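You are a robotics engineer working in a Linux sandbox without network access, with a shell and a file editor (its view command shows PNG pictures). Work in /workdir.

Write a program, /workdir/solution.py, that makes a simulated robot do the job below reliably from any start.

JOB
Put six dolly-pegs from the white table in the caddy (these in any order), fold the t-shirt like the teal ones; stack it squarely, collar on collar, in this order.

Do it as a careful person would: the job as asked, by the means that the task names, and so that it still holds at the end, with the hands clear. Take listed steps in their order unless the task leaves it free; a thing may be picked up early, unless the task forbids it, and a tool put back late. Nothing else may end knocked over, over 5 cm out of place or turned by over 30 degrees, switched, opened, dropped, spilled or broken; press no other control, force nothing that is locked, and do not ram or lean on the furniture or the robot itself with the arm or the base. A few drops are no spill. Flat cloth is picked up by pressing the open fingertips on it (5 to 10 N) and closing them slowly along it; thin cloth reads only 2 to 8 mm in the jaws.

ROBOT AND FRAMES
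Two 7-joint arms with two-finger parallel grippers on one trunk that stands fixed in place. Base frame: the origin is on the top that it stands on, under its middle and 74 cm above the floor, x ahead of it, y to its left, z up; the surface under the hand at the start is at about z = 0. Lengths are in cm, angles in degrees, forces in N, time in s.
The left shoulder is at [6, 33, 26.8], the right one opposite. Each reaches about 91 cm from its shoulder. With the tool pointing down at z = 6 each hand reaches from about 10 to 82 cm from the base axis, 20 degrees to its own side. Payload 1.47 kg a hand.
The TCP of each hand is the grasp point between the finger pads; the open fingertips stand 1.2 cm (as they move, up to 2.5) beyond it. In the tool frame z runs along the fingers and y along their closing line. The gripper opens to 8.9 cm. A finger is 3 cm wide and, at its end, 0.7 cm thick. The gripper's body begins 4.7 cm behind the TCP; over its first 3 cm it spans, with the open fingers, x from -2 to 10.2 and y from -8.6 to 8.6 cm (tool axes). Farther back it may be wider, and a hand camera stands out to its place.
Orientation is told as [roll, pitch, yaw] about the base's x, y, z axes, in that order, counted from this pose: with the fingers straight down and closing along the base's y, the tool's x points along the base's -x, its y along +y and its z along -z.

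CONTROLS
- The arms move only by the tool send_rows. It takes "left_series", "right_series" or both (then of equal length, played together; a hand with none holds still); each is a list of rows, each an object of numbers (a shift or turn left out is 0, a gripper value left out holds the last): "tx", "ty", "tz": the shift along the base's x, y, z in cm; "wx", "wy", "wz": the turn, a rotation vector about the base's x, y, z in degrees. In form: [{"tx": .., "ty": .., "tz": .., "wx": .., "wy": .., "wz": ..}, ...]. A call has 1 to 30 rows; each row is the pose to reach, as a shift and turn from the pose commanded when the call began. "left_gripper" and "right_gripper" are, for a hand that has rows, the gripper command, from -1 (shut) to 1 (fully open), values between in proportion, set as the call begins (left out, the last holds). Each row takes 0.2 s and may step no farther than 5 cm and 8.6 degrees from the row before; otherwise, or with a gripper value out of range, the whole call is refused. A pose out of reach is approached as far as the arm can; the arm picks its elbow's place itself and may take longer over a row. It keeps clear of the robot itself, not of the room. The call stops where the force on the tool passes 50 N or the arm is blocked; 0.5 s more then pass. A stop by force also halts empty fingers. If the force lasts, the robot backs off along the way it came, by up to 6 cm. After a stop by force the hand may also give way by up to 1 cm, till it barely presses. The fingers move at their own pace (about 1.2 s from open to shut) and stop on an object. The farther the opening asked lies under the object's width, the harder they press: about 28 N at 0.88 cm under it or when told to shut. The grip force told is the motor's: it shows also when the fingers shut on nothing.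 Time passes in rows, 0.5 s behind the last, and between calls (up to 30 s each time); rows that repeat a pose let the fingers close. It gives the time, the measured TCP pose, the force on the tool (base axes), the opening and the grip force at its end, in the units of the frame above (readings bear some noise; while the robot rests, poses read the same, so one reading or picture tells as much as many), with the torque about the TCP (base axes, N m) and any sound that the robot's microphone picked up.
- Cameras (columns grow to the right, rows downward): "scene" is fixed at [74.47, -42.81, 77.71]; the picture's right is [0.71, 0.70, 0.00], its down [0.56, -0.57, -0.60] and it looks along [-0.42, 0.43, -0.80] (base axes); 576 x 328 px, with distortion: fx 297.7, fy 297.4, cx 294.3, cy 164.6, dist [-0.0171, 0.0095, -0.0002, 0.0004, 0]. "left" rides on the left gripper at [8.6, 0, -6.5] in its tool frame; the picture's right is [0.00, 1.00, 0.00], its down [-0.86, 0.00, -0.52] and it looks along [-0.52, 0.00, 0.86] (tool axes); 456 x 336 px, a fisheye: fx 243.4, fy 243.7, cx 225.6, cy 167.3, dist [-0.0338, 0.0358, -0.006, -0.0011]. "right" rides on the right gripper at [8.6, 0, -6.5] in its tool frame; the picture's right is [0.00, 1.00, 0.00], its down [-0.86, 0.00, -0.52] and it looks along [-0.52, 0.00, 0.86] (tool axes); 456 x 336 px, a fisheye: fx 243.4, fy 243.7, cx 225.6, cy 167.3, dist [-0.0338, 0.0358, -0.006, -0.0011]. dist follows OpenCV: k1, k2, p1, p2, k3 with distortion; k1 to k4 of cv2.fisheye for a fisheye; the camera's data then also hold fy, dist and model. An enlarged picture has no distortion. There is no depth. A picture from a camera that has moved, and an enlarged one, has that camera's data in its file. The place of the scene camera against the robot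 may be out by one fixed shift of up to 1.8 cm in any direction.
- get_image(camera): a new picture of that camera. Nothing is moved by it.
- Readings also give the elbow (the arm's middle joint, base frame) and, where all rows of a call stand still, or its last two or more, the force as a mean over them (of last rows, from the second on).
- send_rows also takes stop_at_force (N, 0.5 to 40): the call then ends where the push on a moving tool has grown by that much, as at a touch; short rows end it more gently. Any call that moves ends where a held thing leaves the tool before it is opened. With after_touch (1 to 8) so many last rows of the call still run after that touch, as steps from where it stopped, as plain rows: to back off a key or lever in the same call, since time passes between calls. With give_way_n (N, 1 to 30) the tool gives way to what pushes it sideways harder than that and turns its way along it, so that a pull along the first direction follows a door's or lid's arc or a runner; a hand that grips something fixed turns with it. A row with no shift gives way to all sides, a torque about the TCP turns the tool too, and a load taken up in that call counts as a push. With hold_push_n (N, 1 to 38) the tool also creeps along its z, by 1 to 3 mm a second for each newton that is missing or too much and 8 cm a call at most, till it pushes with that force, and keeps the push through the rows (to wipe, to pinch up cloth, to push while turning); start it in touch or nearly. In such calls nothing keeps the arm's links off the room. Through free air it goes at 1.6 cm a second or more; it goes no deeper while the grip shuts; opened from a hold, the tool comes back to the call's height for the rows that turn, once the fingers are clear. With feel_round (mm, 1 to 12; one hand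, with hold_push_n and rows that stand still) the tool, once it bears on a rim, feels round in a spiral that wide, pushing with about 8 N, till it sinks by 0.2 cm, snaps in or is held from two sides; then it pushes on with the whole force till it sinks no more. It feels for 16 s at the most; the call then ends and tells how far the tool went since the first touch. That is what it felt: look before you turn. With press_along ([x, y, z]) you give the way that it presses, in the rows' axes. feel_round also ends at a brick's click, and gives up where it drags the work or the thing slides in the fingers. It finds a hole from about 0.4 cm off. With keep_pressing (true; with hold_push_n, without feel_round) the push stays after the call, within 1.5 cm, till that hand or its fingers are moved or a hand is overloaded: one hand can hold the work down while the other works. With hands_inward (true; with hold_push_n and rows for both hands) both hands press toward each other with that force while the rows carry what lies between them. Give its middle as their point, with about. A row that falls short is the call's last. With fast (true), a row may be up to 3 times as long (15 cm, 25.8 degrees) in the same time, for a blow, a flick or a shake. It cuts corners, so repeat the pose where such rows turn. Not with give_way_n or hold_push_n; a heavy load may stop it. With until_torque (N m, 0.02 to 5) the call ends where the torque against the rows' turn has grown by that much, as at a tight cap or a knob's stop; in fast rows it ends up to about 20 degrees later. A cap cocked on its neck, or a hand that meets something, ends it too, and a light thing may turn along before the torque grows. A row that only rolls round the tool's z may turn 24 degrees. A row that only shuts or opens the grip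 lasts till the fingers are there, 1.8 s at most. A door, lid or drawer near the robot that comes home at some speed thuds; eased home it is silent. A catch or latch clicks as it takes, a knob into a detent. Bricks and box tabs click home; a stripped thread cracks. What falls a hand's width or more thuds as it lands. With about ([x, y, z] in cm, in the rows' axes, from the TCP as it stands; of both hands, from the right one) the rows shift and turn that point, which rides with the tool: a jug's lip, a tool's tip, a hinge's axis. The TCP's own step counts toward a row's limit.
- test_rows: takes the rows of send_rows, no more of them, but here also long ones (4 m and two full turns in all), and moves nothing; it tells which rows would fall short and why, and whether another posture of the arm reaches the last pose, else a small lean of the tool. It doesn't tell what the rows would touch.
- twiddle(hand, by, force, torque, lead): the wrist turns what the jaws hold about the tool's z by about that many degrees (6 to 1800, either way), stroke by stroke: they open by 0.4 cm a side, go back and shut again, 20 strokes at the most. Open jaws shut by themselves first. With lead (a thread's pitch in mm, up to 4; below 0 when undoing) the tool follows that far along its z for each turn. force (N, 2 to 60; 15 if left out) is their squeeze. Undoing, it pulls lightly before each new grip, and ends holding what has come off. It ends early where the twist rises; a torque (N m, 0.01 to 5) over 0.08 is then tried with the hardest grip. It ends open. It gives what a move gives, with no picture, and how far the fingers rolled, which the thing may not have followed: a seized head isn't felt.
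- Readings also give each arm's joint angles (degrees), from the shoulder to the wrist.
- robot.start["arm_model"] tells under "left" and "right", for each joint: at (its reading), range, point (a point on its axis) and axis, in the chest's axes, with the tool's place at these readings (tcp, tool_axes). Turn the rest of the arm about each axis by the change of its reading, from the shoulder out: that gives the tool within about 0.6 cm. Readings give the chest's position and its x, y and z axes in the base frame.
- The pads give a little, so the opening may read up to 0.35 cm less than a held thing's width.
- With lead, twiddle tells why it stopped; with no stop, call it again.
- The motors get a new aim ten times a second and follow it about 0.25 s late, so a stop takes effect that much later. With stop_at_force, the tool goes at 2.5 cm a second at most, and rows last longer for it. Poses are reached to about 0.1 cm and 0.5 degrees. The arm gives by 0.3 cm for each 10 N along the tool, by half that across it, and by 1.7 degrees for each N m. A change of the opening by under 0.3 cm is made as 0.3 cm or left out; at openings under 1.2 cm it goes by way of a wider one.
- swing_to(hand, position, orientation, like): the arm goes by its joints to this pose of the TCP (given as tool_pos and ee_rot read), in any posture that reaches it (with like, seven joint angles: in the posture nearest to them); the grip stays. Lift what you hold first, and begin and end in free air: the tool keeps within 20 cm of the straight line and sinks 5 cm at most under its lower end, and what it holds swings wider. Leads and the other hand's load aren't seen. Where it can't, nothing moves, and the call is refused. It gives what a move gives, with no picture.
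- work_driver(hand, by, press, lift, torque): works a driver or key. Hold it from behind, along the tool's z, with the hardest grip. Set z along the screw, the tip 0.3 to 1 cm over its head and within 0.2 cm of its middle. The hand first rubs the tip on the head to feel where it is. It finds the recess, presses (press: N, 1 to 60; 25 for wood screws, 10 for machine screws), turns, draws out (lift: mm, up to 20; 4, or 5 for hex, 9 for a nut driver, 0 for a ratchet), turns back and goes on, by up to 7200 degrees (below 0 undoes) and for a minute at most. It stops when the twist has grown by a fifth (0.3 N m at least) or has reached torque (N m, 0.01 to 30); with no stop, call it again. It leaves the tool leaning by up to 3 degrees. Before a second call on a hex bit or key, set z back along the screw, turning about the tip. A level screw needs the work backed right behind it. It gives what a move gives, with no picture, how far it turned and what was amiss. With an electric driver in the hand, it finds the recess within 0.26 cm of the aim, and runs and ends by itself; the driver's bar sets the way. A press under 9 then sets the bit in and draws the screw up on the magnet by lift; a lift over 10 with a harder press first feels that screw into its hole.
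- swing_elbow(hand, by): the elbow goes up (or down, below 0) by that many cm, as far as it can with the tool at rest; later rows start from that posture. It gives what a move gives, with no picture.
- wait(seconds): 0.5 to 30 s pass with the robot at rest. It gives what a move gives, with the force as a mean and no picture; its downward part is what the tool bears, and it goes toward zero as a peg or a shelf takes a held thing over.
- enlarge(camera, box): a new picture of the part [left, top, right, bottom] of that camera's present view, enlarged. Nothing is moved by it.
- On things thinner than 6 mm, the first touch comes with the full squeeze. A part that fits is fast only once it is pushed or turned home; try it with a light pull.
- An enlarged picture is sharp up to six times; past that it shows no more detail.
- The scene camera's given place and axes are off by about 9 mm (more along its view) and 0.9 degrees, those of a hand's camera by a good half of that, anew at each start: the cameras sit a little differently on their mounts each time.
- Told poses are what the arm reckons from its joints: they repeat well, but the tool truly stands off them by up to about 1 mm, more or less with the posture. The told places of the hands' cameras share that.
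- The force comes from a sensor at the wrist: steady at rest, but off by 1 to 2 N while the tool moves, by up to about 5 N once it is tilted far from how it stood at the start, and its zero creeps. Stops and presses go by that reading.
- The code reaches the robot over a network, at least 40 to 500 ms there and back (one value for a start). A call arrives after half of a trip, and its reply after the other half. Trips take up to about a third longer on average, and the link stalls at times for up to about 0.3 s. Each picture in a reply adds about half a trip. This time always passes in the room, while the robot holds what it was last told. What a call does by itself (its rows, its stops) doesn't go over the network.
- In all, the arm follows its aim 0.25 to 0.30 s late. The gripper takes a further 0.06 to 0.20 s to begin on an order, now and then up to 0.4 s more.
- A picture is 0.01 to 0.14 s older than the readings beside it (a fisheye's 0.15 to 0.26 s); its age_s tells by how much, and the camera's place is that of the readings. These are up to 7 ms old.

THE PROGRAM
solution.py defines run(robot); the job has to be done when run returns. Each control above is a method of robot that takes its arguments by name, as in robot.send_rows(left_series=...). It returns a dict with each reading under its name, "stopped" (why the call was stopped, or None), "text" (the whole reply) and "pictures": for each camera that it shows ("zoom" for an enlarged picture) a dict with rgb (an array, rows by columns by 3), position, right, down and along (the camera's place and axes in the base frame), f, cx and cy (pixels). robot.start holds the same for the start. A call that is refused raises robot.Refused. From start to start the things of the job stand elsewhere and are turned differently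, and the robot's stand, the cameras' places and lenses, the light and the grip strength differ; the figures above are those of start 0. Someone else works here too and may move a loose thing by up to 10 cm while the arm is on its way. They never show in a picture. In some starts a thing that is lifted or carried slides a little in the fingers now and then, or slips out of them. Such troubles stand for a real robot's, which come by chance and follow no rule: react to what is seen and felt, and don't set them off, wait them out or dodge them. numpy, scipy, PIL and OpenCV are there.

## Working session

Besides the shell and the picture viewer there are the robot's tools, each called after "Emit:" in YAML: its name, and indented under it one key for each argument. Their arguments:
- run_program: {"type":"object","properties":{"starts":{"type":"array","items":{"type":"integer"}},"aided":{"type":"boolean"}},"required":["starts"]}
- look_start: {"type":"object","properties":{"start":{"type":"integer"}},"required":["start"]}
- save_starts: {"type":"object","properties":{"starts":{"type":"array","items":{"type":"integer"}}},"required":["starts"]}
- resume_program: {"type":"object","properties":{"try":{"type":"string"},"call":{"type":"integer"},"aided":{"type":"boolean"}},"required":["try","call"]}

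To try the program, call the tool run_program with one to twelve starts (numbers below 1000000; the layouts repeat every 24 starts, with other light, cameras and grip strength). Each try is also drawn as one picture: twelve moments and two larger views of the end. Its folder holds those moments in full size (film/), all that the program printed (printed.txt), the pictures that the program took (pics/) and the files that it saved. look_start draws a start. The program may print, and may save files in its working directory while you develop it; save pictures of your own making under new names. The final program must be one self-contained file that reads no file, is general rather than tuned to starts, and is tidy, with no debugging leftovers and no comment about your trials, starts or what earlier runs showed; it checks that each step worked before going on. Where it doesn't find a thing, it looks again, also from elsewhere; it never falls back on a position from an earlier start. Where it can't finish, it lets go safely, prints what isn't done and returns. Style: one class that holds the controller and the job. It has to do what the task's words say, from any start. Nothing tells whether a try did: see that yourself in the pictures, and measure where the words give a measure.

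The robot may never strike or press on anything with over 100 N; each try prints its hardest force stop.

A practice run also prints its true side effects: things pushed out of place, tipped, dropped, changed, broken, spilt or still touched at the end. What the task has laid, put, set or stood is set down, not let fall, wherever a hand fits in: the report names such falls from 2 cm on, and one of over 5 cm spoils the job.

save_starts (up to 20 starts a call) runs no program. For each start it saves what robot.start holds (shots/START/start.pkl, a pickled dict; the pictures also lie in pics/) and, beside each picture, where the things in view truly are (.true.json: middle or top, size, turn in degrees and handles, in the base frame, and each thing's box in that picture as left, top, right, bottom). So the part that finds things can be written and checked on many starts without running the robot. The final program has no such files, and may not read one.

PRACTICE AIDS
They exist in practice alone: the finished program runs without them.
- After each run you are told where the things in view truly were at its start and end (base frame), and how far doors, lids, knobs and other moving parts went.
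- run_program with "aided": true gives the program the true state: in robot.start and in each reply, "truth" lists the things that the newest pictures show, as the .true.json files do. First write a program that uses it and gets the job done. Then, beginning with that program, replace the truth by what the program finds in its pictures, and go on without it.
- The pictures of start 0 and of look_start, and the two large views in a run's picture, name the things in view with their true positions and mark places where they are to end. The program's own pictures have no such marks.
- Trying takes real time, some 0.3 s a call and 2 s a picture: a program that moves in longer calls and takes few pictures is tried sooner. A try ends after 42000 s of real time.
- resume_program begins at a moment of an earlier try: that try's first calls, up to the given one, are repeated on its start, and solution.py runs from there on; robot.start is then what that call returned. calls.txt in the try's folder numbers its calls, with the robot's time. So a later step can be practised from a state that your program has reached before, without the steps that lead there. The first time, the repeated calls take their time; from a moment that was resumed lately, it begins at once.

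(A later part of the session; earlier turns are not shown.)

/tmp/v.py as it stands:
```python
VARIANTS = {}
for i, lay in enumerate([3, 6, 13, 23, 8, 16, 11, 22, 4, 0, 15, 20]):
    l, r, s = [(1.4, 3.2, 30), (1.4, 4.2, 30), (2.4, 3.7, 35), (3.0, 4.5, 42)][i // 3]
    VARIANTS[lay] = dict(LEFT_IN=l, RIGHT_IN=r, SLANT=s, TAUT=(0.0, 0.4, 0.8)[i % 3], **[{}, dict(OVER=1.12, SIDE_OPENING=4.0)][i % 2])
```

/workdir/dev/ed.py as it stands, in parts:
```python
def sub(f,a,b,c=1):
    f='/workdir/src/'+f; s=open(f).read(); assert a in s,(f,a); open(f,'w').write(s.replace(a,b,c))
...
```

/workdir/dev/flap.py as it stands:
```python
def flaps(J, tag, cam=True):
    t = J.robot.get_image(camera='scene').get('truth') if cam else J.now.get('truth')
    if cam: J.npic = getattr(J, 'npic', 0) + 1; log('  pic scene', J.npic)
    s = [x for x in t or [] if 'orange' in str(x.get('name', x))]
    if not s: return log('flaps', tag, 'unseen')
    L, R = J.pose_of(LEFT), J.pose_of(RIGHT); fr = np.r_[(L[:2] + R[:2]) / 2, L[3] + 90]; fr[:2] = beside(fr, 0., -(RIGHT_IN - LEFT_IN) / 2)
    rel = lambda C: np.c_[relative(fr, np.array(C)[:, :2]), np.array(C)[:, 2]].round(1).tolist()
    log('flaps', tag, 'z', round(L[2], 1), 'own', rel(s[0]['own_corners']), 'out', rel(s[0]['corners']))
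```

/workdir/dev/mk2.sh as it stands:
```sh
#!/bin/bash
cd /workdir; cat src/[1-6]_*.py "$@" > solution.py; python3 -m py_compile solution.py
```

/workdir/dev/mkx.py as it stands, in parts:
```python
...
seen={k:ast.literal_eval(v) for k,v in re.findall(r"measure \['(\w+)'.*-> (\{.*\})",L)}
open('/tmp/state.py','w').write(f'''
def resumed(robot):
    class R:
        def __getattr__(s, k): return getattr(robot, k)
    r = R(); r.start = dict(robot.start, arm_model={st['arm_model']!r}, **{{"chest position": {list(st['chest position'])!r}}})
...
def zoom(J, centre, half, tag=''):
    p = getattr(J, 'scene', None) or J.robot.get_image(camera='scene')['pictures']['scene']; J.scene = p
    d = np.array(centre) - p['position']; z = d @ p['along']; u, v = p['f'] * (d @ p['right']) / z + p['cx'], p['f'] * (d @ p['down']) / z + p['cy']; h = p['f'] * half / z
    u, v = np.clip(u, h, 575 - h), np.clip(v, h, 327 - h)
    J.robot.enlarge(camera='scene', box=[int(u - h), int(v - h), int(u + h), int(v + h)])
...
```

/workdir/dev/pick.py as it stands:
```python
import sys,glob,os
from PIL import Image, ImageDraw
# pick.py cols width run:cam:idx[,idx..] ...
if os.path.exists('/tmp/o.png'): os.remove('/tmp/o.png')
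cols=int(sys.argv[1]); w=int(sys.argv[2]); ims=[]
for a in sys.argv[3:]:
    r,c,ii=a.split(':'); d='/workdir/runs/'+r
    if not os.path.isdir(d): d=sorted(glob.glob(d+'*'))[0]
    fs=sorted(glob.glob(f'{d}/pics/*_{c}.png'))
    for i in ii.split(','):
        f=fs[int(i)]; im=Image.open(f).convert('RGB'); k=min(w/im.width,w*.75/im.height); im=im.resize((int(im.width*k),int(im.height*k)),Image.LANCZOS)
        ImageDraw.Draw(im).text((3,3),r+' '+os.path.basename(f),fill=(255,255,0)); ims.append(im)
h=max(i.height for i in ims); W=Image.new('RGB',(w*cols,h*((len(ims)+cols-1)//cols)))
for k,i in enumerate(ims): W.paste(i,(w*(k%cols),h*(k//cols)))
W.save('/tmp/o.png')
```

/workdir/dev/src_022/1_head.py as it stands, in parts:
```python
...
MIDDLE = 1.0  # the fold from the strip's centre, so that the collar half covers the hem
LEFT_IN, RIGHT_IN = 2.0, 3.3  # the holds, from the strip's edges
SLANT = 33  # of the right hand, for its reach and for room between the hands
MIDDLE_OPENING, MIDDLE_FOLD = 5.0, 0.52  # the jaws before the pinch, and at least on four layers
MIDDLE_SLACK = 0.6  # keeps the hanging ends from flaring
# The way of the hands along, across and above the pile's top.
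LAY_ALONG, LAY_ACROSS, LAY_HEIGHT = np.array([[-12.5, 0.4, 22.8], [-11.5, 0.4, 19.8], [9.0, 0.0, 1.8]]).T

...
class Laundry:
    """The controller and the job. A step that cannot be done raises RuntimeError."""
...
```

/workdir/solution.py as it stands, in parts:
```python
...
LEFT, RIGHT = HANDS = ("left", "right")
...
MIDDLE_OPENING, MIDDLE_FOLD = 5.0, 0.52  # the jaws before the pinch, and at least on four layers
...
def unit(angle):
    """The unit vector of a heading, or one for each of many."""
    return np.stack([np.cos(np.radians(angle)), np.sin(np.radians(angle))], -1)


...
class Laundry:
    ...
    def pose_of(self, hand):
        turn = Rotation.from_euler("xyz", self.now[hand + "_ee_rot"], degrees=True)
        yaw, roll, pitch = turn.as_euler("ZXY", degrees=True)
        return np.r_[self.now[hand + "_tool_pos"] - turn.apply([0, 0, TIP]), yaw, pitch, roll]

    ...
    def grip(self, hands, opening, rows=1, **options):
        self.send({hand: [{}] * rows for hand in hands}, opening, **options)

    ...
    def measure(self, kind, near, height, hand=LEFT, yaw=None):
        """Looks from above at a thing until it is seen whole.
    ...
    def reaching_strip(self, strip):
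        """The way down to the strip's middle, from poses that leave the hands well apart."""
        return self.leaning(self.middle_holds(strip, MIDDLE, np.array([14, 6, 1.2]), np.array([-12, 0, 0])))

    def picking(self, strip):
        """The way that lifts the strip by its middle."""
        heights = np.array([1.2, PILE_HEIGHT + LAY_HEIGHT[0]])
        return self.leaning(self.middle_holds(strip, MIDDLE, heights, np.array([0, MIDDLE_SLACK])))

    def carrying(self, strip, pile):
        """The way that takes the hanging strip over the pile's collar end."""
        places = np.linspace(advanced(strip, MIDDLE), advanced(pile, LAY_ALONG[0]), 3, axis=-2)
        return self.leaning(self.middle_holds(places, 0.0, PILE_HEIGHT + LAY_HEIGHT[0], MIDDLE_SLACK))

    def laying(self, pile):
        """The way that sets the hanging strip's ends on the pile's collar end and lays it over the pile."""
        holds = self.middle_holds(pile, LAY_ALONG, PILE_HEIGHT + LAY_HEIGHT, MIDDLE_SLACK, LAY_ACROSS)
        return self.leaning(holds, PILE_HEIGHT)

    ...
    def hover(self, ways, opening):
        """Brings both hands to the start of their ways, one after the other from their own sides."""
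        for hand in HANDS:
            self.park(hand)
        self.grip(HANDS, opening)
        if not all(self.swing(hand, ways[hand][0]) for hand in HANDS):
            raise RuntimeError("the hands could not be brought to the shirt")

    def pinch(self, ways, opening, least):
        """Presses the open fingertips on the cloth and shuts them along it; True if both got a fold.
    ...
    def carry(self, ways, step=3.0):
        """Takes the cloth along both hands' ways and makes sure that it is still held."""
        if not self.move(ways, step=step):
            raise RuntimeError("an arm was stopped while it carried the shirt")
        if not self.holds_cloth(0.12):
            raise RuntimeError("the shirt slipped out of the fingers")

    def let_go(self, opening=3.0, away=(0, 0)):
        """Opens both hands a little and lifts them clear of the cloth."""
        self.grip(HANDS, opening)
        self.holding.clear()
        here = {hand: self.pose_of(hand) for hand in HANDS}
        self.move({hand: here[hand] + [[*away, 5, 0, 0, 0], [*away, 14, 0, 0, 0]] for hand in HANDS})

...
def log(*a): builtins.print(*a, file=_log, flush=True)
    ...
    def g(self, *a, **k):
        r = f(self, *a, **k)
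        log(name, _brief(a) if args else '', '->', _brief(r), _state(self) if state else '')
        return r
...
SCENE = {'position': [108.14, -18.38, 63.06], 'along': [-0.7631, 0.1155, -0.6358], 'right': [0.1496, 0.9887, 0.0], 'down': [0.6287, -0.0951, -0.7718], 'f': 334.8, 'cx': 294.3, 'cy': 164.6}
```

View /tmp/o.png

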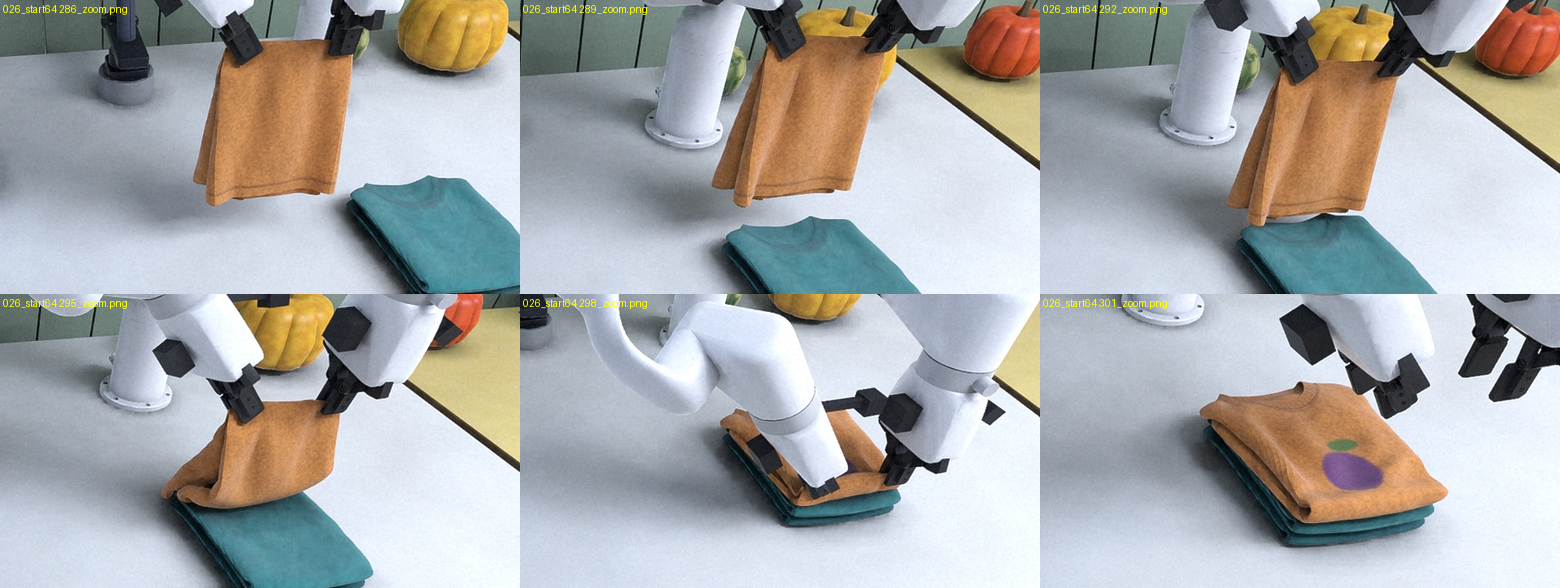

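```bash
cd /workdir && cat > dev/x2.py <<'E'
def run(robot):
    J = resumed(robot); strip, pile = J.seen['strip'].place, J.seen['pile'].place
    J.parked.add(RIGHT); J.scene = SCENE
    ways = J.reaching_strip(strip); J.hover(ways, MIDDLE_OPENING); J.pinch(ways, MIDDLE_OPENING, .45)
    flaps(J, 'pinched'); zoom(J, [*J.pose_of(RIGHT)[:2], 2], 9)
    def parts(ways, cuts):
        for a, b in zip([0] + cuts, cuts):
            J.carry({h: ways[h][a:b] for h in HANDS}); c = (J.pose_of(LEFT)[:3] + J.pose_of(RIGHT)[:3]) / 2
            flaps(J, 'x'); zoom(J, [c[0], c[1], 13], 19)
    parts(J.picking(strip), [4]); parts(J.carrying(strip, pile), [7]); J.grip(HANDS, 0)
    parts(J.laying(pile), [7]); J.let_go(away=unit(pile[2])); zoom(J, [*pile[:2], 5], 17)
    J.measure('stack', pile, 44)
E
echo "MIDDLE_OPENING = 6.5; RIGHT_IN = 3.7" > /tmp/v.py
python3 dev/mkx.py 022_start64 dev/flap.py /tmp/v.py dev/x2.py && tail -3 solution.py
cat > dev/xs.sh <<'E'
cd /workdir; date; d=$(ls -d runs/* | tail -1); echo $d; grep "flaps\|Error\|measure ..stack" $d/log.txt | cut -c1-300; grep -A1 "send 2 0 {.hold" $d/log.txt | grep -o "w0[.0-9]* g[.0-9]*" | xargs; grep carry $d/log.txt | grep -o "w \[.*\] off" | xargs;  python3 dev/pick.py 3 520 $(basename $d):zoom:-5,-4,-3,-2,-1 $(basename $d):left:-1
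E
```

```text
    J.measure('stack', pile, 44)

SCENE = {'position': [108.14, -18.38, 63.06], 'along': [-0.7631, 0.1155, -0.6358], 'right': [0.1496, 0.9887, 0.0], 'down': [0.6287, -0.0951, -0.7718], 'f': 334.8, 'cx': 294.3, 'cy': 164.6}
```

Emit:
resume_program:
  try: "022_start64"
  call: 225
  aided: true

```text
start 64: the program ran to its end; ended at 502 s after 31 calls; force stops 0; side effects: tee pile was pushed out of place; picture: runs/027_start64/film.png
truly, at the start (base frame, cm): dolly-peg middle [56.9, -24.2, 0.8], turned 98.0 degrees; caddy top [23.0, -33.0, 0.4], turned 109.0 degrees; dolly-peg middle [20.4, -16.8, 0.8], turned -105.0 degrees; dolly-peg middle [53.0, -35.4, 0.8], turned -29.0 degrees; dolly-peg middle [41.6, -23.9, 0.8], turned -161.0 degrees; dolly-peg middle [68.4, -10.6, 0.8], turned -127.0 degrees; dolly-peg middle [68.7, -27.3, 0.8], turned 36.0 degrees; small orange t-shirt middle [39.7, 18.6, 0.2], its own corners (two of the hem, then the upper outer ends) [[63.2, 2.5, 0.2], [62.5, 35.7, 0.2], [27.7, 43.5, 0.3], [28.8, -6.9, 0.3]], the middle of its top edge [19.4, 18.1, 0.2], 100% lying open; caddy middle [23.0, -33.0, 2.5], turned 109.0 degrees
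truly, at the end (base frame, cm): dolly-peg middle [23.3, -33.1, 1.2], turned -71.0 degrees; caddy top [23.0, -33.0, 0.4], turned 109.0 degrees; dolly-peg middle [21.8, -30.2, 1.2], turned -73.0 degrees; dolly-peg middle [24.2, -36.0, 1.2], turned 110.0 degrees; dolly-peg middle [23.1, -33.1, 2.8], turned -131.0 degrees; dolly-peg middle [25.0, -30.7, 2.8], turned 50.0 degrees; dolly-peg middle [21.0, -35.5, 2.8], turned -130.0 degrees; small orange t-shirt middle [48.1, 34.9, 5.5], its own corners (two of the hem, then the upper outer ends) [[40.0, 31.2, 5.5], [38.8, 35.9, 4.9], [43.5, 32.1, 5.0], [40.8, 38.5, 6.1]], the middle of its top edge [36.7, 34.2, 4.3], 27% lying open; folded teal t-shirt middle [46.1, 35.3, 3.1], turned 93.0 degrees; folded teal t-shirt middle [45.1, 35.2, 1.0], turned 93.0 degrees; caddy middle [23.0, -33.0, 2.5], turned 109.0 degrees
```

```bash
bash /workdir/dev/xs.sh
```

```text
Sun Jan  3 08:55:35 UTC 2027
runs/027_start64
flaps pinched z 0.9 own [[18.0, -2.0, 0.2], [17.7, 1.7, 0.2], [-8.9, -3.1, 0.1], [-10.0, 7.1, 0.7]] out [[17.3, -8.5, 1.1], [17.6, 8.3, 1.2], [-18.3, 8.7, 0.5], [-18.5, -7.9, 1.2]]
flaps x z 27.0 own [[2.6, -3.5, 8.9], [1.0, 0.7, 8.8], [0.7, -3.0, 14.1], [-1.2, 4.3, 12.8]] out [[4.3, -8.8, 10.4], [4.2, 5.6, 9.3], [-3.5, 9.2, 9.0], [-1.9, -9.5, 9.2]]
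flaps x z 27.0 own [[2.9, -3.1, 9.0], [0.6, 0.6, 8.9], [0.8, -2.8, 14.0], [-1.5, 4.3, 12.7]] out [[4.9, -8.5, 10.5], [0.6, 8.4, 28.3], [-3.8, 9.5, 9.2], [-1.0, -9.0, 9.0]]
flaps x z 6.0 own [[-15.7, -3.3, 5.5], [-16.6, 1.5, 5.0], [-12.2, -2.7, 5.0], [-14.3, 3.9, 6.0]] out [[0.7, -7.8, 6.5], [0.2, 8.4, 6.5], [-18.4, 9.1, 5.0], [-17.7, -9.2, 4.9]]
measure ['stack', [46.5, 35.0, 4.1], 44] -> {'area': 372.24, 'whole': 1.0, 'centre': [47.17, 35.07], 'place': [47.18, 35.08, 5.3], 'size': [22.56, 19.13]} 
w0.68 g24.0 w0.85 g27.1 w0.68 g23.6 w0.85 g26.6
w [0.68, 0.85] off w [0.68, 0.85] off w [0.68, 0.85] off
```

View /tmp/o.png

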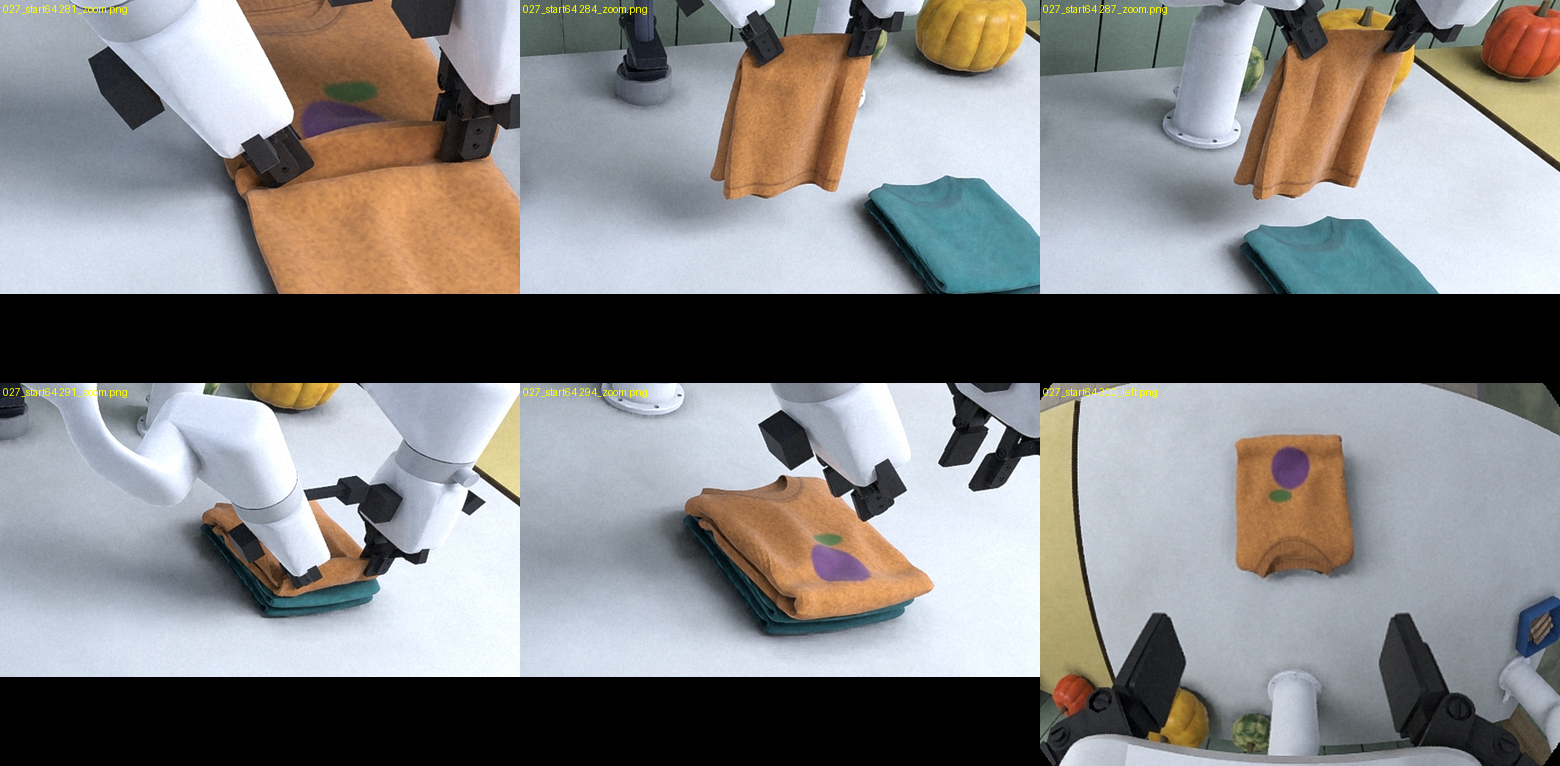

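```bash
cd /workdir && PYTHONPATH=dev python3 - <<'E'
from ed import *
sub('1_head.py','LEFT_IN, RIGHT_IN = 2.0, 3.3','LEFT_IN, RIGHT_IN = 2.0, 3.6')
sub('1_head.py','MIDDLE_OPENING, MIDDLE_FOLD = 5.0, 0.52','MIDDLE_OPENING, MIDDLE_FOLD = 6.3, 0.55')
sub('1_head.py','MIDDLE_SLACK = 0.6','MIDDLE_SLACK = 0.45')
sub('1_head.py','[[-12.5, 0.4, 22.8], [-11.5, 0.4, 19.8], [9.0, 0.0, 1.8]]','[[-12.5, 0.4, 22.2], [-11.5, 0.4, 19.2], [8.5, 0.0, 1.8]]')
E
cat > dev/var2.py <<'E'
VARIANTS = {}
_carry3 = Laundry.carry
def _c3(self, ways, *a, **k):
    if 'strip' in self.seen: flaps(self, 'before')
    _carry3(self, ways, *a, **k)
    if 'strip' in self.seen and ways[LEFT][-1, 2] < 10: flaps(self, 'laid')
Laundry.carry = _c3
E
bash dev/mk2.sh dev/log.py dev/side.py dev/flap.py dev/var.py dev/var2.py && grep -n "^MIDDLE\|^LAY\|^LEFT_IN" solution.py; cat dev/t4.py | head -40; time OPENBLAS_NUM_THREADS=1 python3 dev/t4.py | cut -c1-200
```

```text
58:MIDDLE = 1.0  # the fold from the strip's centre, so that the collar half covers the hem
59:LEFT_IN, RIGHT_IN = 2.0, 3.6  # the holds, from the strip's edges
61:MIDDLE_OPENING, MIDDLE_FOLD = 6.3, 0.55  # the jaws before the pinch, and at least on four layers
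62:MIDDLE_SLACK = 0.45  # keeps the hanging ends from flaring
64:LAY_ALONG, LAY_ACROSS, LAY_HEIGHT = np.array([[-12.5, 0.4, 22.2], [-11.5, 0.4, 19.2], [8.5, 0.0, 1.8]]).T
import sys,subprocess
ps=[subprocess.Popen(['python3','/workdir/dev/t3.py',*map(str,range(k,24,2))],stdout=subprocess.PIPE,text=True,env={'OMP_NUM_THREADS':'1','OPENBLAS_NUM_THREADS':'1','PATH':'/usr/bin:/usr/local/bin'} and None) for k in (0,1)]
import re
for l in sorted((l for p in ps for l in p.stdout),key=lambda l:int(l.split()[0])): print(re.sub(r'\.(?=[ \]])| +(?= )|(?<=\[) +| ease| t .*','',l.strip()))
0 shirt [41 24 -0] strip [41 21 -0] pile [44 63 -5] berth [39 46 -12] gap 4.0 grip 4.9 lift 2.1 zig 2.6 pick 1.4 lay 0.9 carry 1.6 push 10.2 rob 0.9 back 0.0
1 shirt [47 16 -3] strip [43 16 -3] pile [37 59 25] berth [38 41 3] gap 4.5 grip 4.6 lift 2.2 zig 2.4 pick 1.4 lay 0.9 carry 1.6 push 10.9 rob 0.9 back 0.0
2 shirt [41 24 -0] strip [41 21 -0] pile [43 63 7] berth [38 46 -15] gap 4.1 grip 4.9 lift 2.1 zig 2.6 pick 1.4 lay 0.9 carry 1.3 push 12.2 rob 0.9 back 0.0
3 shirt [46 24 -0] strip [40 12 -0] pile [47 64 33] berth [47 35 -3] gap 3.9 grip 4.6 lift 3.3 zig 2.9 pick 1.4 lay 0.9 carry 1.4 push 14.7 rob 0.9 back 0.0
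4 shirt [48 19 1] strip [44 16 1] pile [53 60 -15] berth [46 43 -22] gap 4.9 grip 4.7 lift 1.9 zig 3.4 pick 1.4 lay 0.9 carry 1.0 push 9.3 rob 0.9 back 0.0
5 shirt [41 24 -0] strip [35 9 -0] pile [49 63 33] berth [49 34 -3] gap 5.9 grip 4.9 lift 3.1 zig 4.1 pick 1.4 lay 0.9 carry 1.4 push 14.4 rob 0.9 back 0.0
6 shirt [39 24 -1] strip [39 21 -1] pile [38 62 -12] berth [35 48 -12] gap 6.4 grip 4.9 lift 2.2 zig 2.1 pick 1.4 lay 0.9 carry 1.3 push 6.4 rob 0.9 back 3.5
7 shirt [46 23 -1] strip [44 20 -1] pile [33 67 18] berth [35 46 -7] gap 6.6 grip 4.2 lift 1.4 zig 1.7 pick 1.4 lay 0.9 carry 1.8 push 11.4 rob 0.9 back 0.0
8 shirt [43 24 2] strip [43 18 2] pile [37 64 18] berth [39 43 -7] gap 5.3 grip 5.3 lift 3.7 zig 3.7 pick 1.4 lay 0.9 carry 2.1 push 12.1 rob 0.9 back 0.0
9 shirt [40 19 -3] strip [36 10 -3] pile [53 63 29] berth [51 34 -7] gap 4.8 grip 5.4 lift 3.8 zig 2.3 pick 1.4 lay 0.9 carry 1.4 push 11.8 rob 0.9 back 0.0
10 shirt [41 25 1] strip [41 22 1] pile [35 65 10] berth [35 47 -12] gap 4.3 grip 5.2 lift 2.1 zig 2.6 pick 1.4 lay 0.9 carry 1.4 push 11.3 rob 0.9 back 0.0
11 shirt [46 19 -0] strip [44 19 -0] pile [42 64 -9] berth [39 46 -16] gap 6.2 grip 4.7 lift 2.2 zig 2.5 pick 1.4 lay 0.9 carry 1.1 push 8.2 rob 0.9 back 0.0
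12 shirt [46 19 -0] strip [42 13 -0] pile [57 56 2] berth [49 39 -20] gap 4.8 grip 4.7 lift 3.2 zig 3.2 pick 1.4 lay 0.9 carry 1.2 push 8.6 rob 0.9 back 0.0
13 shirt [45 19 2] strip [43 13 2] pile [55 63 -7] berth [46 41 -17] gap 6.0 grip 6.0 lift 2.6 zig 3.7 pick 1.4 lay 0.9 carry 1.4 push 6.1 rob 0.9 back 0.0
14 shirt [35 16 3] strip [35 16 3] pile [31 63 0] berth [34 45 0] gap 10.2 grip 6.8 lift 6.8 zig 3.4 pick 1.4 lay 0.9 carry 0.9 push 6.9 rob 0.9 back 0.0
15 shirt [46 19 -0] strip [44 19 -0] pile [47 58 -20] berth [41 44 -14] gap 4.2 grip 4.7 lift 2.1 zig 2.5 pick 1.4 lay 0.9 carry 1.6 push 7.5 rob 0.9 back 0.0
16 shirt [40 19 1] strip [40 13 1] pile [47 62 27] berth [44 38 -2] gap 6.2 grip 7.1 lift 5.0 zig 3.3 pick 1.4 lay 0.9 carry 1.5 push 15.1 rob 0.9 back 0.0
17 shirt [30 -6 -1] strip [32 -6 19] pile [38 34 -27] berth [36 26 -16] gap 5.4 grip -0.0 lift 1.6 zig 0.3 pick 1.3 lay 0.9 carry 0.8 push 5.1 rob 0.9 back 0.0
18 shirt [40 11 -1] strip [40 11 -1] pile [52 51 5] berth [51 36 -13] gap 4.2 grip 8.7 lift 5.0 zig 2.8 pick 1.3 lay 0.9 carry 1.3 push 16.6 rob 0.9 back 0.0
19 shirt [39 20 -10] strip [39 20 0] pile [27 65 26] berth [33 45 1] gap 6.0 grip 3.1 lift 1.5 zig 2.6 pick 1.4 lay 0.8 carry 0.7 push 8.6 rob 0.9 back 0.0
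20 shirt [46 19 -0] strip [42 16 -0] pile [49 60 2] berth [46 42 -20] gap 4.4 grip 4.7 lift 3.5 zig 3.2 pick 1.4 lay 0.9 carry 1.1 push 13.2 rob 0.9 back 0.0
21 shirt [31 -6 -0] strip [33 -9 10] pile [32 38 -13] berth [34 23 -7] gap 9.7 grip 1.0 lift 2.9 zig 2.5 pick 1.4 lay 0.9 carry 1.0 push 2.0 rob 0.9 back 0.0
22 shirt [40 21 2] strip [40 18 2] pile [47 64 -11] berth [40 44 -11] gap 5.8 grip 6.1 lift 3.1 zig 3.3 pick 1.4 lay 0.9 carry 2.0 push 8.9 rob 0.9 back 0.0
23 shirt [36 17 4] strip [36 17 4] pile [40 62 -3] berth [37 47 -15] gap 8.1 grip 7.8 lift 5.9 zig 3.1 pick 1.4 lay 0.9 carry 1.2 push 9.6 rob 0.9 back 0.0
real	1m47.603s
user	3m17.502s
sys	0m9.557s
```

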